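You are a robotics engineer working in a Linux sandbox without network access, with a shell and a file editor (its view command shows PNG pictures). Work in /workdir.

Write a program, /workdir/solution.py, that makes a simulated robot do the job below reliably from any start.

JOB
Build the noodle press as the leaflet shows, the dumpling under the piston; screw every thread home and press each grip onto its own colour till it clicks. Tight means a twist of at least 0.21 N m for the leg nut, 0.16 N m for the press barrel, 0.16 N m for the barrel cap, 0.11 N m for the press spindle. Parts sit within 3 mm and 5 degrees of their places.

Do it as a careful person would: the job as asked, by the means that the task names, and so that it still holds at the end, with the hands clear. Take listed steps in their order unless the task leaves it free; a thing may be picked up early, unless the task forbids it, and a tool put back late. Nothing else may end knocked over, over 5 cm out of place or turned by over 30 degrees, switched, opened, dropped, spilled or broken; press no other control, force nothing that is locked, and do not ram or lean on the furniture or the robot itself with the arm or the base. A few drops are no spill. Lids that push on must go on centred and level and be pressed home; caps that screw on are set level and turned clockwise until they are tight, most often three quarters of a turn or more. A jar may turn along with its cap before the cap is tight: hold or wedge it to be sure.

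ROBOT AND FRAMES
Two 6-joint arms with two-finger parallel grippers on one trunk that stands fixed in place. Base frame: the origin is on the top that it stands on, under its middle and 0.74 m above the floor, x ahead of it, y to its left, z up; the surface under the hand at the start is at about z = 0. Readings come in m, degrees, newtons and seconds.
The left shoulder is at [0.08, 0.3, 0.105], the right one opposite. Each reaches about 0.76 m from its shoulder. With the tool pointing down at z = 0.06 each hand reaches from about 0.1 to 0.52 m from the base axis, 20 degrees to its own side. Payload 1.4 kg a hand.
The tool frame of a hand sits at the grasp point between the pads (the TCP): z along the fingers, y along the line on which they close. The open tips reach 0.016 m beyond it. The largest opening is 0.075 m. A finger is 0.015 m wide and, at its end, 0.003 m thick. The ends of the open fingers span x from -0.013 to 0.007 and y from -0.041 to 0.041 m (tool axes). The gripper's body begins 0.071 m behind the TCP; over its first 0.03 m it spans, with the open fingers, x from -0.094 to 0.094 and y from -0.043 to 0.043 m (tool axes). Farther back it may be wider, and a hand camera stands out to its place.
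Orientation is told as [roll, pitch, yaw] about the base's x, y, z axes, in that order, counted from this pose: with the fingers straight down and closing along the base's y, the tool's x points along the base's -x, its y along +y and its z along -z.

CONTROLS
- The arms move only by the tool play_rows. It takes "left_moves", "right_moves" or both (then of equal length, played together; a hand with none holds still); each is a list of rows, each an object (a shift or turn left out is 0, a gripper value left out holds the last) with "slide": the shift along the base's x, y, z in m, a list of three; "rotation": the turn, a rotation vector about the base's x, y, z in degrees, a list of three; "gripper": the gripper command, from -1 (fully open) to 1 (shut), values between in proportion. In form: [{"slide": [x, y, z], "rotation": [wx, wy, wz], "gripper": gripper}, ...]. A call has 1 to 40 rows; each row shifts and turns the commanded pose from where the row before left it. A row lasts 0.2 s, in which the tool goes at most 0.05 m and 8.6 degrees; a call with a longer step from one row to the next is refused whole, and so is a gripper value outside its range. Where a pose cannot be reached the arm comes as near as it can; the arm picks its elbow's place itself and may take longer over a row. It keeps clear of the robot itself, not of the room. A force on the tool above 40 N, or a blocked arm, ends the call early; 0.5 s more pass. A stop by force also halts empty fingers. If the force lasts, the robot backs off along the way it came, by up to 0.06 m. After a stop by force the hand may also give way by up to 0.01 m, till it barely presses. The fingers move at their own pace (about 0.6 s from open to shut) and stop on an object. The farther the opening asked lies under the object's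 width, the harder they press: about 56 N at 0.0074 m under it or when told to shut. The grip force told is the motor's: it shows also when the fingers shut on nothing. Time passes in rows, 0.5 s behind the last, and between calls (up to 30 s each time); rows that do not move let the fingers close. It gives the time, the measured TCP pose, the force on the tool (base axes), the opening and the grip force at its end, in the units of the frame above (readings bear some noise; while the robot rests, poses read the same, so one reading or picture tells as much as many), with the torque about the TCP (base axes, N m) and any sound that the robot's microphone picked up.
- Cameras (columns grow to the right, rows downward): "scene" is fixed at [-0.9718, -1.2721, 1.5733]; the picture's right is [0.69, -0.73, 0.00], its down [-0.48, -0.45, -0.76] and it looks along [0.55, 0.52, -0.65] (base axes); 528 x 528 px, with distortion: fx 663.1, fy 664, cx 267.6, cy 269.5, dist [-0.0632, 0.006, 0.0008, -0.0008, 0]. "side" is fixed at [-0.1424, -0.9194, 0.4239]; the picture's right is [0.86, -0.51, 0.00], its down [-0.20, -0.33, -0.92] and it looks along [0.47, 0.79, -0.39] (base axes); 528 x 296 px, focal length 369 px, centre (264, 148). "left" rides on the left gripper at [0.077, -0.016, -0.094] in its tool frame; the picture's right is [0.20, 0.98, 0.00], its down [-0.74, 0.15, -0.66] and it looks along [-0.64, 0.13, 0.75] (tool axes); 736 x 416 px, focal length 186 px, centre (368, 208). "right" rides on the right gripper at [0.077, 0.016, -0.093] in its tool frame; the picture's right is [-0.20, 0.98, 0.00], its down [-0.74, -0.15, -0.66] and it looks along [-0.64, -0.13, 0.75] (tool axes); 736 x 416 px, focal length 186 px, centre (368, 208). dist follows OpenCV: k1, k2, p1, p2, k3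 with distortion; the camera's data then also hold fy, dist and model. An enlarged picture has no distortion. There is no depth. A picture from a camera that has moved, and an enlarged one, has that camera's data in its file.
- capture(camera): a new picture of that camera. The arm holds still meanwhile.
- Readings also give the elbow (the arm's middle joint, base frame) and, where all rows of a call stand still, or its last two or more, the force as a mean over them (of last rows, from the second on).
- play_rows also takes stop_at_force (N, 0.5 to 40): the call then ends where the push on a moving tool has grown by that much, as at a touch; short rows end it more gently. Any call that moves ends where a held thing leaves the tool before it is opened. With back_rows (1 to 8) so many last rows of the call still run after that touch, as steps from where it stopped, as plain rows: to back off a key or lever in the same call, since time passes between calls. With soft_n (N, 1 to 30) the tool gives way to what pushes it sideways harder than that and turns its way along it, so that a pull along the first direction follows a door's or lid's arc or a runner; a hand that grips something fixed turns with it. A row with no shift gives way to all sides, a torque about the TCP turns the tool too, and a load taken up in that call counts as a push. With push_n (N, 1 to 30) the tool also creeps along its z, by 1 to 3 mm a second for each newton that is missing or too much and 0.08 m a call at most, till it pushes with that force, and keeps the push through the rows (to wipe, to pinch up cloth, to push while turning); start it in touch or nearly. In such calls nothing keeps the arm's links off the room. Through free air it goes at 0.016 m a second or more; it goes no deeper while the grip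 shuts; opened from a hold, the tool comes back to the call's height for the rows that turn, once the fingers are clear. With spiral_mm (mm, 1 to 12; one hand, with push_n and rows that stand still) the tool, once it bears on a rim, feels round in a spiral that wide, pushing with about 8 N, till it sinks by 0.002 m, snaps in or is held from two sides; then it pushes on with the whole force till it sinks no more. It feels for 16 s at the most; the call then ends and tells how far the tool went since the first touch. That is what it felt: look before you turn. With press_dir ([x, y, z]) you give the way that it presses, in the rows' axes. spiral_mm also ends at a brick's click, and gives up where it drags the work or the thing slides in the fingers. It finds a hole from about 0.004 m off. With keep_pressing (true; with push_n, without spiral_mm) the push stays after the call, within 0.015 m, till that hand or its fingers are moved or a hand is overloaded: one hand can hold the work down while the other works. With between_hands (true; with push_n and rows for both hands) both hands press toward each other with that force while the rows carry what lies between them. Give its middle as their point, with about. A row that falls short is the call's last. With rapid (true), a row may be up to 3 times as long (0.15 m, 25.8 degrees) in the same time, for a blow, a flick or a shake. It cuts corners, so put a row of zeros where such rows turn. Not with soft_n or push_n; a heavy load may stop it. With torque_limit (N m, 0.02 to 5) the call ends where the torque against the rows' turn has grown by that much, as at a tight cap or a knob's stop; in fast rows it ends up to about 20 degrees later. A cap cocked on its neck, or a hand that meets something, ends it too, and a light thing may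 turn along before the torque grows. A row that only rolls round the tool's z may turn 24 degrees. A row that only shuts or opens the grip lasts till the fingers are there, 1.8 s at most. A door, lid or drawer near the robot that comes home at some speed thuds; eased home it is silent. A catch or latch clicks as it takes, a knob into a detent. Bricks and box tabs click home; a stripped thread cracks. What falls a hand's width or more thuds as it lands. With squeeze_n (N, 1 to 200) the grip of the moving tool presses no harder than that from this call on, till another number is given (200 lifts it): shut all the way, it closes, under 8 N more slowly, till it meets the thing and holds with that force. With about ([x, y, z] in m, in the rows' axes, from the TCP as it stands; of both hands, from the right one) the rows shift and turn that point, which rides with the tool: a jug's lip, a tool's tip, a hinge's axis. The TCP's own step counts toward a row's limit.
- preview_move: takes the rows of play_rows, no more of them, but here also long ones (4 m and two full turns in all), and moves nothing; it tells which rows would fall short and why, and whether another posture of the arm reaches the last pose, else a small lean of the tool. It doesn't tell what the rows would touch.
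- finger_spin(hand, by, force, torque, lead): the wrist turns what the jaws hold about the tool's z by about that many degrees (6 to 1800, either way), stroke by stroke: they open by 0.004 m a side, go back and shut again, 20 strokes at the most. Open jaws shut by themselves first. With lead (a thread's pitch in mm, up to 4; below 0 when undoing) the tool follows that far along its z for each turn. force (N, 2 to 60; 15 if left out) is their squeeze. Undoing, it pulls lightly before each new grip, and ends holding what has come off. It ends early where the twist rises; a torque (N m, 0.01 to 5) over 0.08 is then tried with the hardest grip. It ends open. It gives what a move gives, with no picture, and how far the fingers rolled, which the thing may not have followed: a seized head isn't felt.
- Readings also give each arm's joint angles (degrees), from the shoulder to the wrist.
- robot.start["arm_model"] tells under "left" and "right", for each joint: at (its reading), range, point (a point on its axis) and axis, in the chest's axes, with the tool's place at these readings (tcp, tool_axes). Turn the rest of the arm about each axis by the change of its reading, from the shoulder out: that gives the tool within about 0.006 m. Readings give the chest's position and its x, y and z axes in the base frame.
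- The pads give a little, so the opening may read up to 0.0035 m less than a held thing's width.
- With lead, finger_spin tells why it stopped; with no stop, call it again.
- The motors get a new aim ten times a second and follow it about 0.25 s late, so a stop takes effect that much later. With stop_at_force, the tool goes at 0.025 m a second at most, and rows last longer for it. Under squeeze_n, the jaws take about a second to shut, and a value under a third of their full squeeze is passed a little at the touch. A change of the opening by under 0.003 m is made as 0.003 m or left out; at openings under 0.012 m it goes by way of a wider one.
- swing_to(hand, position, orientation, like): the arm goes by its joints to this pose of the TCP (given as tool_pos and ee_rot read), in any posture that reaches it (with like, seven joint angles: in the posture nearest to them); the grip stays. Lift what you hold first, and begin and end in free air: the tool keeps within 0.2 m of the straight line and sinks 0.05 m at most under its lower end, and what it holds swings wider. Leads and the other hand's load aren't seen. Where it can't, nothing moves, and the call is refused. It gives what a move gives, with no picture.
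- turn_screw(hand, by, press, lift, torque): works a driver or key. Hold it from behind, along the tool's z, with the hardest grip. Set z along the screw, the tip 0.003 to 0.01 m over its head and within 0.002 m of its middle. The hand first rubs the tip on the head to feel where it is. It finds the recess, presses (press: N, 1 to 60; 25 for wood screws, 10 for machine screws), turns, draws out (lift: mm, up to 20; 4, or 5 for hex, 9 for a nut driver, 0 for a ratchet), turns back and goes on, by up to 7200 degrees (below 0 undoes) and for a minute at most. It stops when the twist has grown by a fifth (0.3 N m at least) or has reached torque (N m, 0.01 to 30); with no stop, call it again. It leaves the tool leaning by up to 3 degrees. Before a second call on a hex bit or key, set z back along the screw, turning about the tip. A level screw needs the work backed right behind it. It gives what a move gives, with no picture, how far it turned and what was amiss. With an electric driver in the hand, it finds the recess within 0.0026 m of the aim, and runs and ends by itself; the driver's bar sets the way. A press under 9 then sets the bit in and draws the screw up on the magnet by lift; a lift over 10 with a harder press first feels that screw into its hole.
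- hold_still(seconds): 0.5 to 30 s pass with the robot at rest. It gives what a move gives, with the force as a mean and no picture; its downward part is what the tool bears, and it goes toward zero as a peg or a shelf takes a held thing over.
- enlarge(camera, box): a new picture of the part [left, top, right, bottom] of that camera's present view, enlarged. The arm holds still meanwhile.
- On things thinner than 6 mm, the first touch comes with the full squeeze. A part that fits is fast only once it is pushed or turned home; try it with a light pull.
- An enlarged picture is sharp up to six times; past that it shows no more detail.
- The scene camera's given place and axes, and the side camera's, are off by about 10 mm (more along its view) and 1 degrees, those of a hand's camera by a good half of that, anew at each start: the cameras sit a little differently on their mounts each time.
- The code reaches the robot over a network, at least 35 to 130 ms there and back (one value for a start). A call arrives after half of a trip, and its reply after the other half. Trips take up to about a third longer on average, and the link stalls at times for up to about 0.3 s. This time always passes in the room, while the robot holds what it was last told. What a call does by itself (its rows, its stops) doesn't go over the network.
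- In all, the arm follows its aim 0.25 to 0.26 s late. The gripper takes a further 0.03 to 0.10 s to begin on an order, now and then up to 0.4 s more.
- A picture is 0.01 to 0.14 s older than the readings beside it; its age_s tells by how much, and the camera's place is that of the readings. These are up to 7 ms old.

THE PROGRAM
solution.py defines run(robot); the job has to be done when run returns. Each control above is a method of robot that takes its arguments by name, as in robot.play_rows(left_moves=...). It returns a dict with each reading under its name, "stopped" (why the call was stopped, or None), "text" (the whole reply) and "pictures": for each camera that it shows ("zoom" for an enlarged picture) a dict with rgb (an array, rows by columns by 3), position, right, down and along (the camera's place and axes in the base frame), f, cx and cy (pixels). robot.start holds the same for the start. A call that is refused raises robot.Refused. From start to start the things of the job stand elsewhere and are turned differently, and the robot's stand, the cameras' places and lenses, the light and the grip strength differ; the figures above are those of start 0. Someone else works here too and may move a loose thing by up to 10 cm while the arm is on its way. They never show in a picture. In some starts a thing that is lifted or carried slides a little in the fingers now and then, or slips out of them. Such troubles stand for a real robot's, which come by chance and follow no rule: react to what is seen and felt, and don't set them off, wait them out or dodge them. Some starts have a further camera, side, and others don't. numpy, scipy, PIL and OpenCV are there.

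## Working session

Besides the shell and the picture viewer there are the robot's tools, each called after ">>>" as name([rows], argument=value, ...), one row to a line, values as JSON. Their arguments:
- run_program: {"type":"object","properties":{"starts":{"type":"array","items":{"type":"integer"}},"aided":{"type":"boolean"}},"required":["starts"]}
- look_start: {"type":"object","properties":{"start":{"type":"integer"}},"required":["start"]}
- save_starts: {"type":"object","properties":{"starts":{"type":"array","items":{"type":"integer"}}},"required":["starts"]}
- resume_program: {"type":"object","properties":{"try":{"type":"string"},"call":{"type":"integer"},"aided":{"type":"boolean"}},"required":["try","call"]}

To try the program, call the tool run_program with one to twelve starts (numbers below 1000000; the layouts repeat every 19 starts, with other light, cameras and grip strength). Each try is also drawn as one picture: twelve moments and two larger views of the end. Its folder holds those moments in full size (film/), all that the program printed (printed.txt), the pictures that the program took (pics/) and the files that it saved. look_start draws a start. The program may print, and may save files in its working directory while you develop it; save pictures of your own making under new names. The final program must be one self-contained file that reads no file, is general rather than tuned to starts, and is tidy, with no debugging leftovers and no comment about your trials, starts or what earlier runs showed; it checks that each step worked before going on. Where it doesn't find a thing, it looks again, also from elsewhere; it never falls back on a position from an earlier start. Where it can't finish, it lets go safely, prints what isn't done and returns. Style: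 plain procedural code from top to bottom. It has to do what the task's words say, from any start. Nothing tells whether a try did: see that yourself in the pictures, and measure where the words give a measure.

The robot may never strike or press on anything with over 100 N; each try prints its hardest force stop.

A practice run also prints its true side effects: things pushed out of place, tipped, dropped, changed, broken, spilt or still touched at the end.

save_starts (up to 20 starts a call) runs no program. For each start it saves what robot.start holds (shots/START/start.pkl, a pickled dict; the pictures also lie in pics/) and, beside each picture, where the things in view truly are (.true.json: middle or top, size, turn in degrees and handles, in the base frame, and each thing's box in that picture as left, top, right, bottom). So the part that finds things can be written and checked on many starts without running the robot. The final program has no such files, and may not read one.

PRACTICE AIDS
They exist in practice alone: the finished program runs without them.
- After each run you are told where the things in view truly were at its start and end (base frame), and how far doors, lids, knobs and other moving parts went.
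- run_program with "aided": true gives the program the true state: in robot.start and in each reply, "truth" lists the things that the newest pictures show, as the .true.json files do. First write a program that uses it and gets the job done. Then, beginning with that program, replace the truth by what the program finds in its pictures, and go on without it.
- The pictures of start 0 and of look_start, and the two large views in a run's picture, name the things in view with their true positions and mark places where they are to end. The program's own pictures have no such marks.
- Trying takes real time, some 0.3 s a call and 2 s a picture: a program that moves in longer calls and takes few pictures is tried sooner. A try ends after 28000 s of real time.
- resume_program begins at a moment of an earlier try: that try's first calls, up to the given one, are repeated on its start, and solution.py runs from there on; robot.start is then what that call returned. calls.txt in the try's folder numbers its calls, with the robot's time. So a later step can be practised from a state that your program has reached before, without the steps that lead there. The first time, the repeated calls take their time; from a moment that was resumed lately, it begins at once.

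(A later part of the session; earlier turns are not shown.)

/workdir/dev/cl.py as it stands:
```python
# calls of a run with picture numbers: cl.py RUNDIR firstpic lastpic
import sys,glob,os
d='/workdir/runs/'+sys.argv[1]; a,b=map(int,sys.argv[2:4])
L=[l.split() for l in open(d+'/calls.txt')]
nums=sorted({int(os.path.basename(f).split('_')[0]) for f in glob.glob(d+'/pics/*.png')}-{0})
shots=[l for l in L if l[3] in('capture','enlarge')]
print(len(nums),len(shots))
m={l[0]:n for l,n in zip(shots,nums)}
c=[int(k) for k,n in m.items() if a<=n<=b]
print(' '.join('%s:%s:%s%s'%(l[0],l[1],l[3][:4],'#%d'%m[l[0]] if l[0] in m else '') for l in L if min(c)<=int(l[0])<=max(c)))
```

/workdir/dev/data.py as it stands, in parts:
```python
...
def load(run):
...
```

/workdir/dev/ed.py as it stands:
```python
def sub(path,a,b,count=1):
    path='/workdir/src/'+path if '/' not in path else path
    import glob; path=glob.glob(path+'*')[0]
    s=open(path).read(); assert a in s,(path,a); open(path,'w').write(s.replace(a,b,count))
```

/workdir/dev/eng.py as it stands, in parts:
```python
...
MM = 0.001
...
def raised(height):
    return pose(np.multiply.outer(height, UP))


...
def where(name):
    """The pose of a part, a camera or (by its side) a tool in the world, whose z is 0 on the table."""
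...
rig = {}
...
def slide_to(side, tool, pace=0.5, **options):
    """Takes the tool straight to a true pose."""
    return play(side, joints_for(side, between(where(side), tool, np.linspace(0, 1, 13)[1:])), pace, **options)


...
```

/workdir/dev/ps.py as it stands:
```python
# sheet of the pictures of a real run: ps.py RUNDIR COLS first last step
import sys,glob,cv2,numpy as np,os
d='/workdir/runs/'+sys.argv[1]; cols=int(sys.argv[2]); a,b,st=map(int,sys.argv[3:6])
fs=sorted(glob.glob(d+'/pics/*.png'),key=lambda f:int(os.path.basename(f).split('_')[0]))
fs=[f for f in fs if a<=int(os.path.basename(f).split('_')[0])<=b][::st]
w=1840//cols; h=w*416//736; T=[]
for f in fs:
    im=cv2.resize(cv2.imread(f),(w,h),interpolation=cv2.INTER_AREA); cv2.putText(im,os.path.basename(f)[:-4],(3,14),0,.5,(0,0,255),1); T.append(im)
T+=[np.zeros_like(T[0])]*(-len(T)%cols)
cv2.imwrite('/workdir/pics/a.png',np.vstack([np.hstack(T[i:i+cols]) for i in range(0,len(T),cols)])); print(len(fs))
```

View /workdir/pics/a.png

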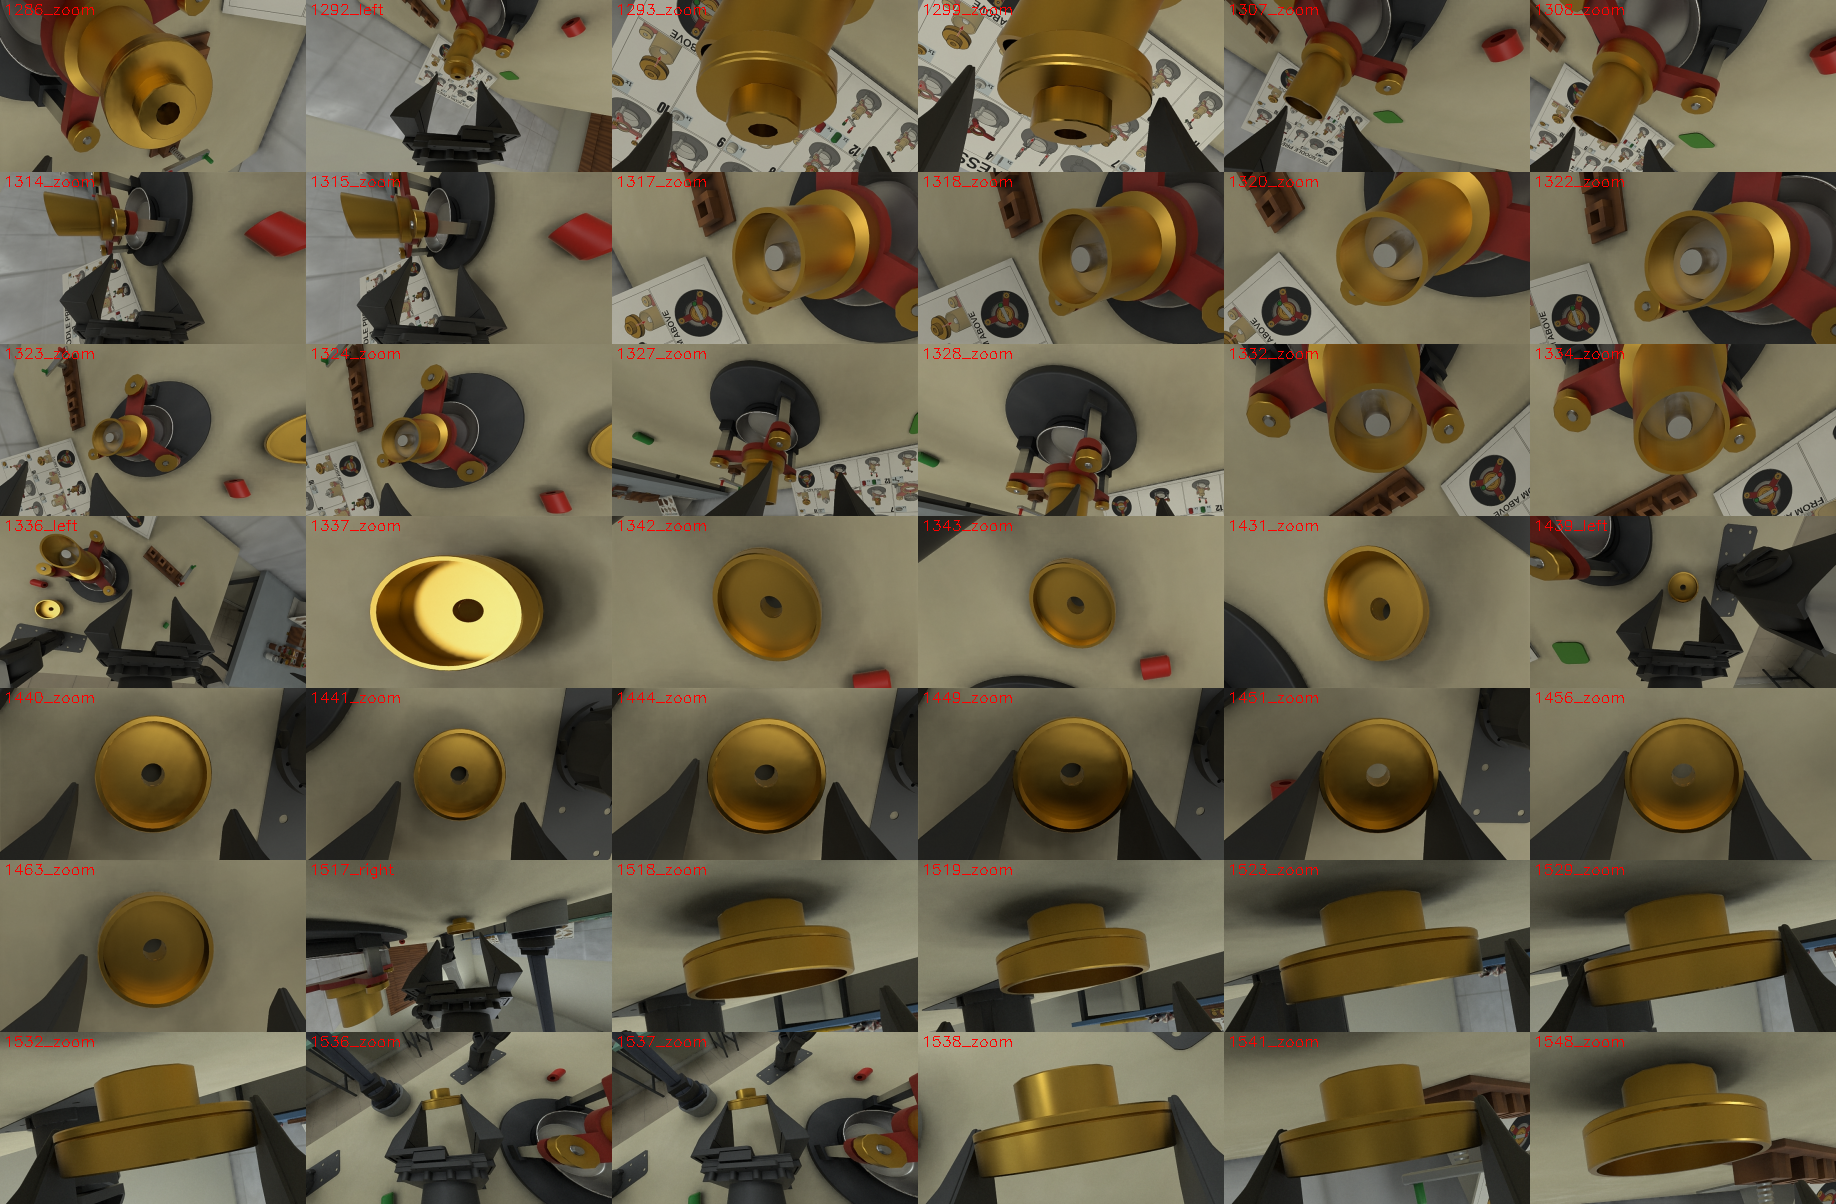

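```bash
cd /workdir; grep -h -B3 " pull " runs/{09,10}*/trace.txt | grep -E "pull|take" | cut -c1-130 | tail -40; ls runs/112_start220/pics | grep png | sort -n | tail -260 | head -120 | tr '\n' ' ' | sed 's/_zoom.png//g; s/.png//g'
```

```text
   [1024 t1515] pull True [ 0.8  0.3  0.3 -0.6] F[-3  4  0] T-0.06 g54.0 [([0.32, 0.268, 0.018], -88.0, 0, [0.0, 0.036])]
   [1033 t1532] pull True [ 0.6  0.3  0.1 -0.7] F[0 2 7] T0.06 g53.7 [([0.32, 0.268, 0.018], -88.0, 0, [0.0, 0.036])]
   [1042 t1548] pull True [ 0.6  0.1  0.1 -0.4] F[1 2 6] T-0.03 g53.7 [([0.32, 0.268, 0.018], -88.0, 0, [0.0, 0.036])]
   [1051 t1564] pull True [ 0.8  0.2  0.3 -0.9] F[-2  3  8] T-0.01 g54.8 [([0.32, 0.268, 0.018], -88.0, 0, [0.0, 0.036])]
   [1060 t1580] pull True [ 0.4  1.   0.3 -1.5] F[0 0 6] T0.02 g54.3 [([0.32, 0.268, 0.018], -88.0, 0, [0.0, 0.036])]
   [1068 t1595] pull False [1.6 1.8 1.9] F[-2  1 -5] T0.01 g54.0 [([0.32, 0.268, 0.018], -88.0, 0, [0.0, 0.036])]
[1067 t1759] take spindle right cost 1.06 placing 0.86 tilt 38 [ 0.377 -0.445  0.006]
   [1094 t1797] pull True [ 1.   0.5 -0.  -0.7] F[ 3 -1  2] T0.03 g15.5 [([0.271, -0.11, 0.018], -90.0, 0, [0.0, 0.036])]
[1021 t1638] take spindle right cost 1.50 placing 0.80 tilt 38 [ 0.45  -0.566  0.006]
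   [1052 t1677] pull True [ 0.8  0.3  0.2 -0.5] F[2 0 2] T0.05 g15.6 [([0.344, -0.235, 0.018], -88.0, 0, [0.0, 0.036])]
   [1147 t1816] pull False [1.8 3.  3.7] F[-2 -1 -4] T0.03 g60.8 [([0.341, -0.137, 0.018], -85.0, 0, [0.0, 0.036])]
[1195 t1922] take spindle right cost 1.01 placing 0.80 tilt 38 [ 0.414 -0.463  0.004]
   [1223 t1961] pull True [ 0.7  0.1  0.3 -0.5] F[ 2 -2  3] T0.03 g15.5 [([0.341, -0.137, 0.018], -85.0, 0, [0.0, 0.036])]
[894 t1535] take spindle right cost 1.10 placing 0.84 tilt 38 [ 0.389 -0.52   0.006]
   [922 t1572] pull True [ 0.7  0.1  0.1 -0.5] F[2 0 3] T0.04 g15.5 [([0.318, -0.158, 0.018], -94.0, 0, [0.0, 0.036])]
[1084 t1854] take spindle right cost 1.44 placing 1.21 tilt 38 [ 0.47  -0.279  0.006]
   [1115 t1898] pull True [ 0.5  0.3  0.1 -0.4] F[-1 -3 -3] T0.01 g15.4 [([0.292, 0.064, 0.018], -2.0, 0, [0.0, 0.036])]
[1265 t2055] take cap left cost 1.74 placing 1.21 tilt 23 [ 0.364 -0.015  0.   ]
   [1291 t2087] pull False [1.8 1.9 2.2] F[-2  0 -4] T0.00 g29.3 [([0.32, 0.268, 0.018], -88.0, 0, [0.0, 0.036])]
[1373 t2188] take spindle left cost 4.38 placing 1.35 tilt 68 [ 0.497 -0.113  0.006]
   [1402 t2251] pull True [ 0.6  0.5  0.2 -0.1] F[-2  0  3] T0.02 g15.6 [([0.32, 0.268, 0.018], -88.0, 0, [0.0, 0.036])]
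[840 t1490] take spindle left cost 1.85 placing 0.86 tilt 30 [ 0.436 -0.037  0.006]
   [872 t1533] pull True [ 0.8  0.2  0.3 -0.6] F[ 1 -1  6] T0.00 g15.6 [([0.338, 0.294, 0.018], -94.0, 0, [0.0, 0.036])]
[661 t975] take barrel left cost 0.89 placing 0.52 tilt 15 [0.326 0.399 0.   ]
   [687 t1007] pull False [3.3 3.  3.2] F[ 0  1 -5] T-0.03 g54.8 [([0.188, -0.054, 0.018], 107.0, 0, [0.0, 0.036])]
[1055 t1725] take cap right cost 2.78 placing 1.13 tilt 30 [ 0.607 -0.294 -0.   ]
   [1083 t1760] pull False [2.6 2.4 2.6] F[-1 -2 -5] T0.06 g31.1 [([0.183, -0.01, 0.018], -13.0, 0, [0.0, 0.036])]
   [1103 t1782] pull True [ 1.4  1.1  1.7 -2. ] F[ 1  1 -1] T-0.04 g31.1 [([0.183, -0.01, 0.018], -13.0, 0, [0.0, 0.036])]
[1263 t2039] take spindle right cost 0.98 placing 0.80 tilt 38 [ 0.405 -0.224  0.006]
   [1290 t2075] pull True [ 0.3  0.1  0.  -0.4] F[3 1 5] T0.01 g15.5 [([0.183, -0.01, 0.018], -13.0, 0, [0.0, 0.036])]
[1174 t1945] take spindle right cost 1.42 placing 0.80 tilt 38 [ 0.396 -0.571  0.006]
   [1204 t1982] pull True [ 1.1  0.2  0.1 -0.3] F[-2 -3 -4] T0.02 g15.5 [([0.369, -0.254, 0.018], 98.0, 0, [0.0, 0.036])]
[910 t1526] take spindle right cost 1.16 placing 0.79 tilt 38 [ 0.453 -0.474  0.006]
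   [936 t1560] pull True [ 0.7  0.2  0.  -0.4] F[1 0 3] T0.05 g15.6 [([0.31, -0.144, 0.018], -88.0, 0, [0.0, 0.036])]
[1133 t1636] take cap left cost 3.79 placing 1.19 tilt 38 [ 0.185 -0.285  0.   ]
   [1166 t1674] pull False [0.8 2.5 2.7] F[-2  1 -4] T0.02 g30.7 [([0.41, 0.203, 0.018], 1.0, 0, [0.0, 0.036])]
[1220 t1812] take spindle left cost 2.92 placing 0.86 tilt 38 [ 0.436 -0.108  0.006]
   [1250 t1851] pull True [ 1.   0.2 -0.1 -0.4] F[2 0 4] T0.00 g15.4 [([0.41, 0.203, 0.018], 1.0, 0, [0.0, 0.036])]
[896 t1507] take spindle left cost 2.55 placing 1.00 tilt 45 [ 0.433 -0.075  0.007]
   [925 t1547] pull True [ 1.3  0.2  0.1 -0.1] F[-3  1 -3] T-0.02 g15.6 [([0.327, 0.242, 0.018], -84.0, 0, [0.0, 0.036])]
775 778 780 784 790 792 793 799 805 810 814 833_right 834 839 846 848 851 865 867 874 877 881 884 887 890 894 898 901 905 909 916 923_right 924 927 934 936 939 945 957_right 958 962 968 971 976 982 984 985 991 996 1002 1008 1028_right 1029 1033 1037 1039 1042 1057 1059 1068 1071 1074 1077 1080 1083 1086 1090 1093 1097 1101 1108 1115_right 1116 1119 1126 1128 1133 1140 1145_right 1146 1150 1154 1156 1160 1165 1167 1168 1173 1178 1183 1187 1209_right 1210 1215 1219 1222 1226 1241 1243 1250_right 1251 1254 1258 1261 1266 1284 1285 1286 1291 1292 1296 1300_right 1301 1304 1307 1309 1311 1328 1329 1330 
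```

```bash
cd /workdir; cat > /tmp/c.py <<'E'
import json,numpy as np,cv2
d='/workdir/runs/112_start229/pics/'
P=lambda n: np.array(json.load(open(d+'%d_zoom.json'%n))['position'])*1000
for a,b in ((1058,1064),(1064,1070),(1089,1100),(1131,1139),(1199,1210),(1251,1261),(1299,1307)): print(a,b,(P(b)-P(a)).round(1))
T=[cv2.imread(d+'%d_zoom.png'%n)[:,60:676] for n in (1058,1064,1070,1074,1089,1131,1199,1251,1299)]
cv2.imwrite('/workdir/pics/a.png',np.vstack([np.hstack(T[i:i+3]) for i in (0,3,6)]))
E
python /tmp/c.py; grep -h -B6 -A8 "pull True \[ 1.4  1.1" runs/{09,10}*/trace.txt | cut -c1-200
```

```text
1058 1064 [ -3.1   2.2 -14.3]
1064 1070 [-0.5  3.4  3.7]
1089 1100 [  6.9 -11.4  -0.4]
1131 1139 [ 3.2 -1.5 -6.9]
1199 1210 [ 1.1  0.5 -8.2]
1251 1261 [ 4.9 -3.8 -1. ]
1299 1307 [ 8.4  7.6 -2.3]
   [1080 t1755] fit [-0.4  1.1  9.2 -0.1 -0.5] [-1.1  1.6 10.  -0.2 -0.6] F[ 0 -3  9] T0.05 g31.1 [([0.182, -0.012], -87.0, 0, 0.172)]
   [1083 t1760] pull False [2.6 2.4 2.6] F[-1 -2 -5] T0.06 g31.1 [([0.183, -0.01, 0.018], -13.0, 0, [0.0, 0.036])]
   [1085 t1761] fit [-1.8  2.2 17.8 -0.1 -0.5] [-2.3  1.6 17.6 -0.  -0.5] F[ 0  0 -2] T0.01 g31.1 [([0.181, -0.012], -87.0, 0, 0.179)]
   [1091 t1768] fit [ 0.2 -0.5  6.8 -0.4 -0.2] [-8.1  0.7  8.3 -0.4 -2.9] F[0 1 3] T0.01 g31.1 [([0.183, -0.01], -87.0, 0, 0.168)]
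   [1093 t1770] fit [-7.5  0.5 18.5 -0.6 -3.2] [-8.4  0.3 19.1 -0.7 -3.6] F[-1 -2 -5] T0.03 g31.1 [([0.183, -0.008], -87.0, 1, 0.178)]
   [1099 t1776] fit [ 2.5  0.7 11.  -0.3 -1.4] [ 1.1  0.9 11.2  0.1  1. ] F[ 0 -3 17] T0.08 g31.1 [([0.182, 0.002], -87.0, 4, 0.169)]
   [1103 t1782] pull True [ 1.4  1.1  1.7 -2. ] F[ 1  1 -1] T-0.04 g31.1 [([0.183, -0.01, 0.018], -13.0, 0, [0.0, 0.036])]
   [1103 t1782] entered [ 2.8 -2.2 13.5  0.2  1.5] F[ 1  1 -1] T-0.04 g31.1
   [1110 t1789] looked from elsewhere cap 0.29 []
   [1113 t1792] looked from elsewhere cap 0.28 []
cap: it is not where it was put
   [1115 t1796] looked from elsewhere base 0.75 [([0.183, -0.01], -13.0, 0, 0.0)]
[1115 t1796] press at [ 0.178 -0.017] 107 [([0.183, -0.01, 0.018], -13.0, 0, [0.0, 0.036])]
[1115 t1796] find cap
   [1118 t1800] looked from elsewhere cap 0.15 []
```

View /workdir/pics/a.png

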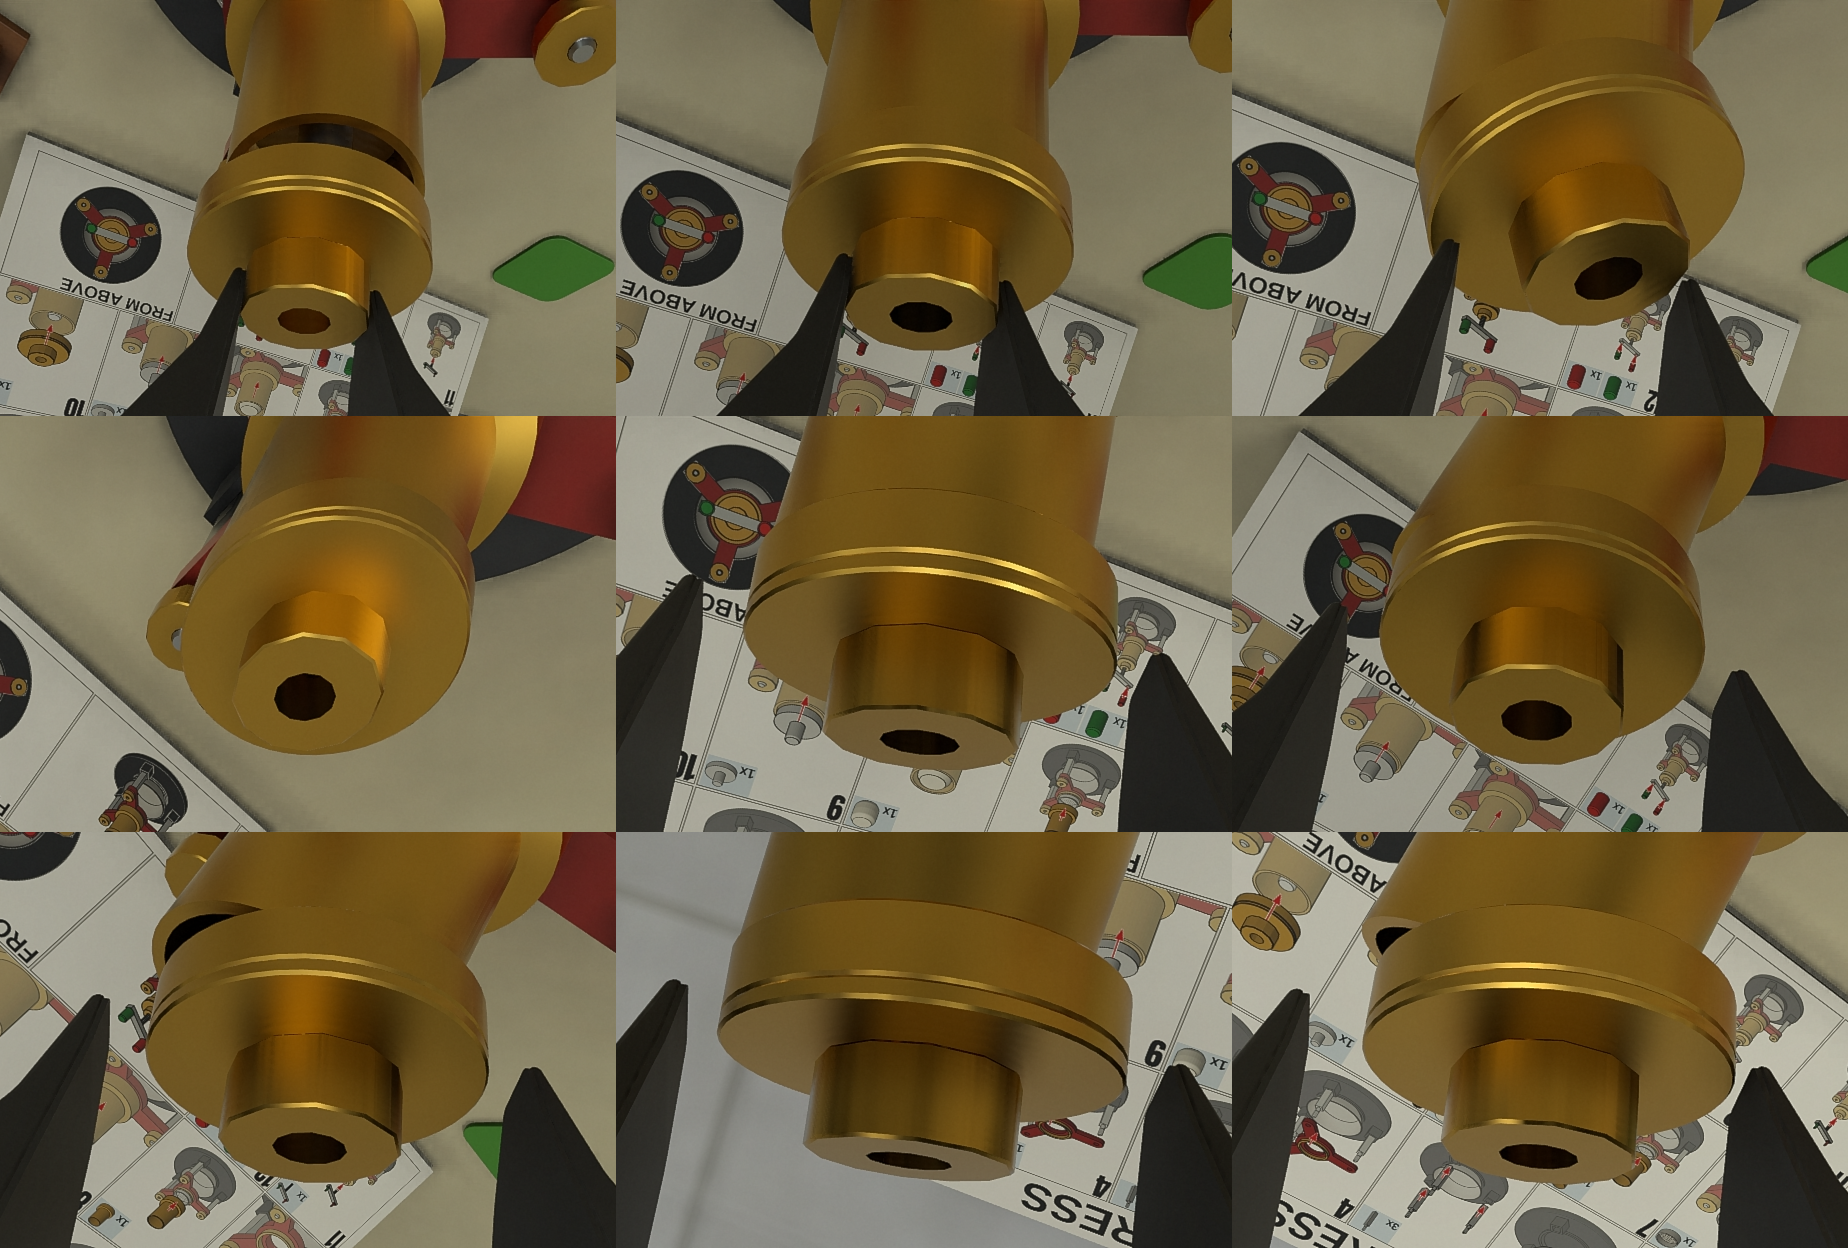

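```bash
cd /workdir; cat > /tmp/w.py <<'E'
import glob,re,numpy as np,collections
W=collections.defaultdict(list); PU=[]
for f in glob.glob('/workdir/runs/*/trace.txt'):
    cur=None; last=None
    for l in open(f):
        m=re.search(r'\] take ([a-z ]+?) ?\d? (left|right) .*tilt (\d+)',l)
        if m: cur=m.group(1); last=(cur,int(m.group(3))); continue
        m=re.search(r'\] fit .* F\[ *(-?\d+) +(-?\d+) +(-?\d+)\]',l)
        if m and cur: W[cur].append(int(m.group(3))); cur=None
        m=re.search(r'pull (True|False) \[(.*?)\] F.* g([\d.]+)',l)
        if m: PU.append((last,m.group(1),m.group(2),m.group(3)))
for k,v in W.items(): print(k,len(v),np.mean(v).round(1),np.std(v).round(1))
for p in sorted(PU,key=str):
    if p[0] and p[0][0]!='spindle': print(p)
S=[sum(map(float,p[2].split()[1:3])) for p in PU if p[0] and p[0][0]=='spindle']; print(np.sort(S).round(1))
E
python /tmp/w.py
```

```text
leg 191 0.0 2.2
nut 165 0.5 0.9
dish 55 -0.3 1.0
plate 54 -0.7 0.9
die 50 0.2 0.8
barrel 78 -1.8 1.9
dumpling 72 -1.0 1.7
piston 41 0.8 1.4
cap 42 -1.0 1.8
spindle 37 0.4 1.1
red grip 40 1.2 1.2
green grip 32 1.1 1.4
(('barrel', 15), 'False', '1.  1.4 2.2', '54.0')
(('barrel', 15), 'False', '1.6 1.8 2.2', '54.0')
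(('barrel', 15), 'False', '2.1 1.5 2.2', '53.7')
(('barrel', 15), 'False', '3.3 3.  3.2', '54.8')
(('barrel', 15), 'True', ' 0.2  0.  -0.  -0.6', '54.0')
(('barrel', 15), 'True', ' 0.3 -0.   0.  -0.6', '54.5')
(('barrel', 15), 'True', ' 0.3 -0.   0.3 -0.7', '54.5')
(('barrel', 15), 'True', ' 0.3 -0.  -0.1 -0.5', '53.7')
(('barrel', 15), 'True', ' 0.4  0.1  0.1 -0.6', '54.2')
(('barrel', 15), 'True', ' 0.4  0.1  0.1 -1. ', '54.5')
(('barrel', 15), 'True', ' 0.4  0.4  0.4 -0.9', '54.0')
(('barrel', 15), 'True', ' 0.4  0.5  0.1 -0.8', '54.2')
(('barrel', 15), 'True', ' 0.4 -0.  -0.  -0.6', '54.5')
(('barrel', 15), 'True', ' 0.5  0.2  0.1 -0.8', '54.5')
(('barrel', 15), 'True', ' 0.5  0.2 -0.  -0.6', '54.0')
(('barrel', 15), 'True', ' 0.5  0.3  0.3 -0.7', '54.0')
(('barrel', 15), 'True', ' 0.6  0.1  0.1 -0.5', '54.0')
(('barrel', 15), 'True', ' 0.6  0.2  0.  -0.4', '53.7')
(('barrel', 15), 'True', ' 0.6  0.2  0.2 -0.7', '53.7')
(('barrel', 15), 'True', ' 0.7  0.2  0.2 -0.8', '54.2')
(('barrel', 15), 'True', ' 0.7  0.2  0.2 -0.9', '54.5')
(('barrel', 15), 'True', ' 0.7  0.3  0.1 -0.7', '54.2')
(('barrel', 15), 'True', ' 0.7  0.3 -0.  -0.5', '53.7')
(('barrel', 15), 'True', ' 0.7  0.5  0.8 -0.9', '54.5')
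(('barrel', 15), 'True', ' 0.8  0.1  0.1 -0.5', '54.2')
(('barrel', 15), 'True', ' 0.8  0.1  0.3 -0.8', '54.5')
(('barrel', 15), 'True', ' 0.8  0.2 -0.  -1. ', '54.5')
(('barrel', 15), 'True', ' 0.9  0.2  0.2 -0.7', '54.2')
(('barrel', 15), 'True', ' 0.9  0.3  0.1 -0.7', '54.5')
(('barrel', 15), 'True', ' 1.   1.3  1.1 -1.4', '54.5')
(('barrel', 15), 'True', ' 1.1  1.3  0.8 -1.4', '54.0')
(('barrel', 15), 'True', ' 1.4  1.4  1.3 -1.5', '54.2')
(('barrel', 15), 'True', ' 1.7  0.2  0.1 -1.9', '54.5')
(('barrel', 23), 'False', '1.1 1.7 1.6', '54.2')
(('barrel', 23), 'False', '1.4 1.5 1.6', '53.7')
(('barrel', 23), 'True', ' 0.2  0.2  0.2 -0.9', '54.5')
(('barrel', 23), 'True', ' 0.3  0.3  0.1 -0.7', '54.5')
(('barrel', 23), 'True', ' 0.4  0.2 -0.  -0.8', '53.7')
(('barrel', 23), 'True', ' 0.5  0.   0.  -0.7', '54.0')
(('barrel', 23), 'True', ' 0.5  0.1 -0.  -0.5', '54.0')
(('barrel', 23), 'True', ' 0.5  0.2  0.2 -0.6', '54.0')
(('barrel', 23), 'True', ' 0.6  0.2  0.1 -0.7', '54.0')
(('barrel', 23), 'True', ' 0.6  0.3 -0.  -0.8', '53.7')
(('barrel', 23), 'True', ' 0.7 -0.   0.1 -0.7', '53.7')
(('barrel', 23), 'True', ' 0.8  0.2  0.1 -0.8', '54.5')
(('barrel', 23), 'True', ' 0.8  1.8  0.5 -1.1', '54.2')
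(('barrel', 23), 'True', ' 1.   0.9  0.7 -1.1', '54.0')
(('barrel', 23), 'True', ' 1.7  2.2  0.4 -1.9', '54.2')
(('barrel', 23), 'True', ' 2.2  1.   1.2 -0.3', '54.5')
(('barrel', 30), 'False', '1.1 1.3 2.2', '54.6')
(('barrel', 30), 'True', ' 0.3  0.3 -0.  -0.8', '54.2')
(('barrel', 30), 'True', ' 0.5  0.3  0.7 -0.5', '54.2')
(('barrel', 30), 'True', ' 0.5  0.9  0.3 -0.7', '54.1')
(('barrel', 30), 'True', ' 0.6  0.5  0.4 -0.7', '54.1')
(('barrel', 30), 'True', ' 0.8  0.6  0.7 -0.3', '54.6')
(('barrel', 30), 'True', ' 0.8  0.7  0.6 -1.6', '54.2')
(('barrel', 30), 'True', ' 0.9  0.3  0.7 -0.4', '54.2')
(('barrel', 30), 'True', ' 1.   1.6  1.4 -1.9', '54.4')
(('barrel', 30), 'True', ' 1.1  1.   1.3 -0.8', '54.0')
(('barrel', 30), 'True', ' 1.2  1.   0.5 -0.7', '53.7')
(('barrel', 30), 'True', ' 2.1  0.8  1.3 -0. ', '54.2')
(('barrel', 38), 'True', ' 1.9  1.1  1.7 -0.9', '54.0')
(('barrel', 60), 'True', ' 1.1  0.4  2.  -1.2', '54.6')
(('cap', 23), 'False', '1.5 1.6 2.2', '30.2')
(('cap', 23), 'False', '1.5 2.3 2.4', '31.2')
(('cap', 23), 'False', '1.5 2.3 2.6', '31.0')
(('cap', 23), 'False', '1.6 2.1 3.4', '29.3')
(('cap', 23), 'False', '1.8 1.9 2.2', '29.3')
(('cap', 23), 'False', '1.8 3.  3.7', '60.8')
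(('cap', 23), 'False', '2.5 2.5 2.4', '29.2')
(('cap', 23), 'False', '2.6 2.9 2.4', '31.3')
(('cap', 23), 'False', '3.2 2.9 3.2', '31.0')
(('cap', 30), 'False', '2.6 2.4 2.6', '31.1')
(('cap', 30), 'True', ' 1.4  1.1  1.7 -2. ', '31.1')
(('cap', 38), 'False', '0.8 2.5 2.7', '30.7')
(('cap', 38), 'False', '1.4 1.9 2.7', '30.9')
(('dumpling', 158), 'False', '2.2 1.8 1.9', '54.2')
(('dumpling', 158), 'True', ' 0.8  0.8  0.7 -0.6', '54.2')
(('dumpling', 158), 'True', ' 0.9  0.3  0.3 -0.6', '54.6')
(('dumpling', 158), 'True', ' 0.9  0.6  0.2 -0.5', '54.4')
(('dumpling', 158), 'True', ' 1.   0.6  0.4 -0.5', '54.6')
(('dumpling', 158), 'True', ' 1.2  0.5  0.  -0.8', '54.2')
(('dumpling', 158), 'True', ' 1.3  0.2  0.3 -0.9', '54.1')
(('dumpling', 17), 'False', '0.9 0.9 2.4', '54.6')
(('dumpling', 17), 'True', ' 0.5  0.1  0.1 -0.6', '54.6')
(('dumpling', 17), 'True', ' 0.7  0.3  0.5 -0.5', '54.2')
(('dumpling', 17), 'True', ' 0.8  0.3  0.2 -0.6', '53.7')
(('dumpling', 17), 'True', ' 0.9  0.2  0.3 -0.5', '53.7')
(('dumpling', 23), 'False', '0.5 1.7 1.9', '54.4')
(('dumpling', 23), 'False', '1.3 1.7 2.1', '54.1')
(('dumpling', 23), 'False', '1.5 1.5 2.6', '54.5')
(('dumpling', 23), 'False', '1.5 2.6 2.7', '54.6')
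(('dumpling', 23), 'False', '1.6 1.8 1.9', '54.0')
(('dumpling', 23), 'False', '1.8 2.2 2.1', '54.8')
(('dumpling', 23), 'False', '2.  1.7 2.5', '54.4')
(('dumpling', 23), 'False', '2.  1.9 1.3', '54.5')
(('dumpling', 23), 'False', '2.5 1.3 2.1', '51.8')
(('dumpling', 23), 'False', '2.5 2.1 1.7', '53.1')
(('dumpling', 23), 'False', '3.9 3.  2.6', '54.7')
(('dumpling', 23), 'True', ' 0.1  0.5  0.3 -0.8', '54.5')
(('dumpling', 23), 'True', ' 0.3  0.3  0.5 -1.1', '54.5')
(('dumpling', 23), 'True', ' 0.3  0.3 -0.1 -0.4', '54.5')
(('dumpling', 23), 'True', ' 0.3  0.4  1.2 -1.7', '54.0')
(('dumpling', 23), 'True', ' 0.3  0.5 -0.  -0.6', '54.2')
(('dumpling', 23), 'True', ' 0.4  0.1  0.2 -0.7', '53.7')
(('dumpling', 23), 'True', ' 0.4  0.1 -0.1 -0.5', '54.1')
(('dumpling', 23), 'True', ' 0.4  0.2  0.3 -0.8', '53.7')
(('dumpling', 23), 'True', ' 0.4  0.4  0.2 -0.6', '54.2')
(('dumpling', 23), 'True', ' 0.4  0.4  0.3 -0.7', '54.6')
(('dumpling', 23), 'True', ' 0.4  0.4 -0.  -0.5', '54.1')
(('dumpling', 23), 'True', ' 0.4  1.   0.3 -1.5', '54.3')
(('dumpling', 23), 'True', ' 0.4 -0.   0.1 -0.6', '54.5')
(('dumpling', 23), 'True', ' 0.5  0.1  0.  -0.7', '53.8')
(('dumpling', 23), 'True', ' 0.5  0.1  0.1 -0.5', '54.1')
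(('dumpling', 23), 'True', ' 0.5  0.1  0.1 -0.5', '54.5')
(('dumpling', 23), 'True', ' 0.5  0.1  0.1 -0.7', '54.1')
(('dumpling', 23), 'True', ' 0.5  0.1  0.3 -0.7', '54.5')
(('dumpling', 23), 'True', ' 0.5  0.2  0.  -0.8', '54.1')
(('dumpling', 23), 'True', ' 0.5  0.2  0.1 -0.6', '54.5')
(('dumpling', 23), 'True', ' 0.5  0.2  0.2 -0.4', '54.6')
(('dumpling', 23), 'True', ' 0.5  0.2  0.2 -0.6', '54.0')
(('dumpling', 23), 'True', ' 0.5  0.3  0.1 -0.9', '53.7')
(('dumpling', 23), 'True', ' 0.5  0.3  0.2 -0.7', '53.8')
(('dumpling', 23), 'True', ' 0.5  0.3  0.4 -0.9', '54.5')
(('dumpling', 23), 'True', ' 0.5  0.4  0.1 -0.8', '54.6')
(('dumpling', 23), 'True', ' 0.5  0.4  0.2 -0.7', '54.1')
(('dumpling', 23), 'True', ' 0.5  0.4  0.2 -0.9', '54.5')
(('dumpling', 23), 'True', ' 0.5  0.4  0.3 -0.5', '54.5')
(('dumpling', 23), 'True', ' 0.5  0.4  0.4 -0.5', '54.9')
(('dumpling', 23), 'True', ' 0.5 -0.  -0.  -0.6', '54.8')
(('dumpling', 23), 'True', ' 0.5 -0.1 -0.1 -0.7', '54.5')
(('dumpling', 23), 'True', ' 0.5 -0.3  0.9 -1.4', '54.5')
(('dumpling', 23), 'True', ' 0.6  0.   0.1 -0.7', '54.6')
(('dumpling', 23), 'True', ' 0.6  0.   0.5 -0.5', '54.0')
(('dumpling', 23), 'True', ' 0.6  0.1  0.1 -0.4', '53.7')
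(('dumpling', 23), 'True', ' 0.6  0.1  0.1 -0.7', '54.5')
(('dumpling', 23), 'True', ' 0.6  0.1  0.5 -0.7', '53.8')
(('dumpling', 23), 'True', ' 0.6  0.1  0.5 -0.7', '54.4')
(('dumpling', 23), 'True', ' 0.6  0.2  0.2 -0.5', '53.8')
(('dumpling', 23), 'True', ' 0.6  0.2  0.2 -0.6', '53.8')
(('dumpling', 23), 'True', ' 0.6  0.3  0.1 -0.7', '53.7')
(('dumpling', 23), 'True', ' 0.6  0.3  0.5 -0.3', '54.6')
(('dumpling', 23), 'True', ' 0.6  0.5  0.2 -0.6', '54.6')
(('dumpling', 23), 'True', ' 0.6 -0.   0.2 -0.8', '54.3')
(('dumpling', 23), 'True', ' 0.7  0.1  0.1 -0.7', '54.0')
(('dumpling', 23), 'True', ' 0.7  0.2  0.2 -0.1', '53.8')
(('dumpling', 23), 'True', ' 0.7  0.2  0.2 -0.5', '54.5')
(('dumpling', 23), 'True', ' 0.7  0.3  0.1 -0.4', '53.7')
(('dumpling', 23), 'True', ' 0.7  0.3  0.1 -0.6', '54.5')
(('dumpling', 23), 'True', ' 0.7  0.3  0.3 -0.6', '54.3')
(('dumpling', 23), 'True', ' 0.7  0.3  0.4 -0.5', '54.2')
(('dumpling', 23), 'True', ' 0.7  0.3  0.6 -0.3', '53.7')
(('dumpling', 23), 'True', ' 0.7  0.4  0.4 -0.5', '54.5')
(('dumpling', 23), 'True', ' 0.7  0.4  0.4 -0.8', '54.8')
(('dumpling', 23), 'True', ' 0.7  0.5  0.2 -0.5', '53.8')
(('dumpling', 23), 'True', ' 0.7  0.6  0.9 -0.9', '54.7')
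(('dumpling', 23), 'True', ' 0.7  0.8  0.5 -0.7', '54.1')
(('dumpling', 23), 'True', ' 0.7  1.8  0.9 -2.4', '54.4')
(('dumpling', 23), 'True', ' 0.7 -0.   0.3 -0.6', '54.3')
(('dumpling', 23), 'True', ' 0.7 -0.   0.6 -0.4', '54.5')
(('dumpling', 23), 'True', ' 0.7 -0.2  0.1 -0.7', '54.2')
(('dumpling', 23), 'True', ' 0.8  0.1  0.1 -0.7', '54.2')
(('dumpling', 23), 'True', ' 0.8  0.1  0.2 -0.6', '53.8')
(('dumpling', 23), 'True', ' 0.8  0.1  0.7 -1. ', '53.8')
(('dumpling', 23), 'True', ' 0.8  0.2  0.2 -0.6', '53.9')
(('dumpling', 23), 'True', ' 0.8  0.2  0.3 -0.9', '54.8')
(('dumpling', 23), 'True', ' 0.8  0.3  0.1 -0.5', '54.6')
(('dumpling', 23), 'True', ' 0.8  0.3  0.2 -0.4', '54.6')
(('dumpling', 23), 'True', ' 0.8  0.3  0.2 -0.7', '54.0')
(('dumpling', 23), 'True', ' 0.8  0.3  0.3 -0.6', '54.0')
(('dumpling', 23), 'True', ' 0.8  0.3 -0.  -0.8', '54.5')
(('dumpling', 23), 'True', ' 0.8  0.4 -0.  -0.7', '54.0')
(('dumpling', 23), 'True', ' 0.8  0.6  0.2 -0.5', '54.6')
(('dumpling', 23), 'True', ' 0.8  0.6  0.3 -0.5', '54.6')
(('dumpling', 23), 'True', ' 0.8  0.8  0.2 -0.6', '54.1')
(('dumpling', 23), 'True', ' 0.8  0.8  0.5 -0.9', '54.7')
(('dumpling', 23), 'True', ' 0.9  0.  -0.1 -0.5', '54.1')
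(('dumpling', 23), 'True', ' 0.9  0.2  0.  -0.7', '54.0')
(('dumpling', 23), 'True', ' 0.9  0.2  0.  -0.9', '54.5')
(('dumpling', 23), 'True', ' 0.9  0.3  0.1 -0.6', '53.8')
(('dumpling', 23), 'True', ' 0.9  0.3  0.2 -0.5', '54.4')
(('dumpling', 23), 'True', ' 1.   0.2  0.1 -0.7', '54.5')
(('dumpling', 23), 'True', ' 1.   0.2 -0.  -0.5', '54.5')
(('dumpling', 23), 'True', ' 1.   0.3  0.  -0.5', '54.1')
(('dumpling', 23), 'True', ' 1.   0.5  0.1 -0.5', '54.4')
(('dumpling', 23), 'True', ' 1.   0.5  0.3 -0.5', '54.6')
(('dumpling', 23), 'True', ' 1.   0.6  0.2 -0.2', '54.1')
(('dumpling', 23), 'True', ' 1.1  0.3 -0.  -0.6', '54.5')
(('dumpling', 23), 'True', ' 1.1  0.4  0.1 -0.6', '54.4')
(('dumpling', 23), 'True', ' 1.1  0.4  0.4 -0.5', '54.5')
(('dumpling', 23), 'True', ' 1.1  0.7  0.3 -0.5', '54.0')
(('dumpling', 23), 'True', ' 1.1  1.1  1.8 -1.8', '54.3')
(('dumpling', 23), 'True', ' 1.2  0.3  0.1 -0.6', '54.5')
(('dumpling', 23), 'True', ' 1.2  0.5  0.5 -0.5', '54.2')
(('dumpling', 23), 'True', ' 1.2  1.4  0.7 -1.3', '53.7')
(('dumpling', 23), 'True', ' 1.3  0.4  0.2 -0.5', '54.3')
(('dumpling', 23), 'True', ' 1.3  0.7 -0.  -0.9', '54.2')
(('dumpling', 23), 'True', ' 1.6  0.9  0.1 -1.2', '54.5')
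(('dumpling', 23), 'True', ' 1.6  1.2  1.3 -1.3', '54.6')
(('dumpling', 37), 'True', ' 0.4  0.3  0.2 -0.7', '53.7')
(('dumpling', 37), 'True', ' 0.5  0.2  0.5 -0.4', '54.4')
(('dumpling', 37), 'True', ' 0.6  0.5  0.5 -0.5', '54.6')
(('dumpling', 37), 'True', ' 0.7  0.4  0.5 -0.2', '53.9')
(('dumpling', 37), 'True', ' 0.8  0.5  0.4 -0.5', '53.7')
(('dumpling', 37), 'True', ' 0.8  0.6  0.5 -0.7', '54.2')
(('dumpling', 37), 'True', ' 0.8  1.2  0.9 -0.8', '54.2')
(('dumpling', 37), 'True', ' 1.2  0.6  0.3 -0.4', '54.6')
(('dumpling', 75), 'True', ' 0.3  1.1  0.9 -0.3', '54.6')
(('dumpling', 75), 'True', ' 0.5  0.1  0.2 -0.8', '54.2')
(('dumpling', 75), 'True', ' 0.7  0.3  0.3 -0.6', '54.4')
(('dumpling', 75), 'True', ' 0.9  0.4  0.3 -0.7', '54.6')
(('dumpling', 75), 'True', ' 0.9  0.9  0.4 -0.5', '53.7')
(('dumpling', 75), 'True', ' 1.1  0.8  0.3 -0.5', '54.6')
(('dumpling', 75), 'True', ' 1.1  1.   0.5 -0.4', '54.6')
(('dumpling', 75), 'True', ' 1.7  0.6  1.  -0.5', '53.7')
(('nut', 15), 'True', ' 0.7  0.7  0.3 -1.6', '25.0')
(('nut', 15), 'True', ' 2.4  0.7  1.2 -2.1', '26.4')
(('nut', 23), 'False', '1.9 1.9 2.6', '26.5')
(('nut', 23), 'True', ' 1.3  1.7  1.1 -2.5', '26.5')
[0.  0.  0.1 0.1 0.1 0.1 0.1 0.1 0.2 0.2 0.2 0.3 0.3 0.3 0.3 0.4 0.4 0.4
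 0.4 0.4 0.4 0.4 0.4 0.5 0.5 0.5 0.5 0.5 0.6 0.6 0.7]
```

```bash
cd /workdir; ls runs/112_start220/pics | grep png | sort -n | tail -142 | head -75 | tr '\n' ' ' | sed 's/_zoom.png//g; s/.png//g'; python dev/ps.py 112_start220 6 1440 1560 1
```

```text
1329 1330 1334 1335 1339 1343_right 1344 1346 1351 1353 1357 1374 1375 1376 1380 1381 1384 1388_right 1389 1393 1399 1401 1403 1420 1421 1422 1426 1427 1431 1435_right 1436 1439 1442 1444 1448 1467 1468 1469 1472 1473 1478 1482_right 1483 1485 1489 1491 1495 1511 1512 1513 1517 1518 1521 1560_right 1561 1566 1571 1573 1577 1595 1596 1597 1601 1602 1605 1610_right 1611 1614 1617 1619 1623 1639 1640 1641 1647 22
```

```bash
cd /workdir; PYTHONPATH=dev:$PYTHONPATH python - <<'E'
from ed import sub
sub('p7','''    """Pulls lightly, and tells whether the held part has caught in its thread."""
    heights = []
    for _ in range(3):
        slide_to(side, raised(2.5 * MM) @ where(side), 0.1, touch=True)
        heights.append(where(side)[2, 3])
    if heights[-1] - heights[0] > 3 * MM:
        return False
    slide_to(side, raised(-1 * MM) @ where(side), 0.1, touch=True)
    return True
''','''    """Pulls lightly, step by step, till the hand stalls or has risen; tells whether the part has caught in its thread."""
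    heights = []
    while len(heights) < 3 or heights[-1] - heights[-3] > 1.3 * MM:
        slide_to(side, raised((2.5 + 0.6 * min(rig["unrest"], 2)) * MM) @ where(side), 0.1, touch=True)
        heights.append(where(side)[2, 3])
        if heights[-1] - heights[0] > 4 * MM:
            return False
    slide_to(side, raised(-1 * MM) @ where(side), 0.1, touch=True)
    return True
''')
E
python dev/ps.py 112_start220 4 1115 1150 1;  python dev/ps.py 112_start220 4 1101 1168 1
```

```text
10
18
```

```bash
cd /workdir; python dev/ps.py 112_start220 4 1209 1296 1; python dev/cl.py 112_start220 1209 1296
```

```text
20
448 448
1139:2061.3:capt#1209 1140:2061.8:enla#1210 1141:2062.2:prev 1142:2063.2:play 1143:2064.2:play 1144:2065.6:play 1145:2065.7:enla#1215 1146:2067.2:play 1147:2069.1:play 1148:2070.1:hold 1149:2070.2:enla#1219 1150:2070.6:prev 1151:2071.9:play 1152:2072.0:enla#1222 1153:2073.1:prev 1154:2076.5:play 1155:2078.1:play 1156:2078.2:enla#1226 1157:2079.6:play 1158:2080.6:play 1159:2081.6:play 1160:2082.6:play 1161:2084.5:play 1162:2085.9:play 1163:2087.3:play 1164:2088.7:play 1165:2090.2:play 1166:2091.2:play 1167:2092.2:play 1168:2093.2:play 1169:2094.2:play 1170:2095.6:play 1171:2095.7:enla#1241 1172:2099.9:play 1173:2100.0:enla#1243 1174:2101.5:play 1175:2101.8:prev 1176:2102.6:play 1177:2102.8:prev 1178:2105.1:play 1179:2108.1:play 1180:2108.1:capt#1250 1181:2108.9:enla#1251 1182:2109.2:prev 1183:2110.6:play 1184:2110.7:enla#1254 1185:2112.2:play 1186:2113.2:play 1187:2114.2:play 1188:2114.3:enla#1258 1189:2114.7:prev 1190:2116.2:play 1191:2116.3:enla#1261 1192:2117.6:prev 1193:2119.6:play 1194:2121.8:play 1195:2123.2:play 1196:2123.3:enla#1266 1197:2125.3:play 1198:2126.3:play 1199:2127.3:play 1200:2129.1:play 1201:2130.8:play 1202:2132.4:play 1203:2133.8:play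 1204:2135.2:play 1205:2136.6:play 1206:2138.0:play 1207:2139.4:play 1208:2140.8:play 1209:2142.2:play 1210:2143.6:play 1211:2145.0:play 1212:2146.3:play 1213:2147.7:play 1214:2147.8:enla#1284 1215:2148.2:enla#1285 1216:2155.1:enla#1286 1217:2157.8:play 1218:2159.3:play 1219:2163.7:play 1220:2163.7:enla#1291 1221:2170.2:enla#1292 1222:2172.1:play 1223:2173.9:play 1224:2175.5:play 1225:2175.6:enla#1296
```

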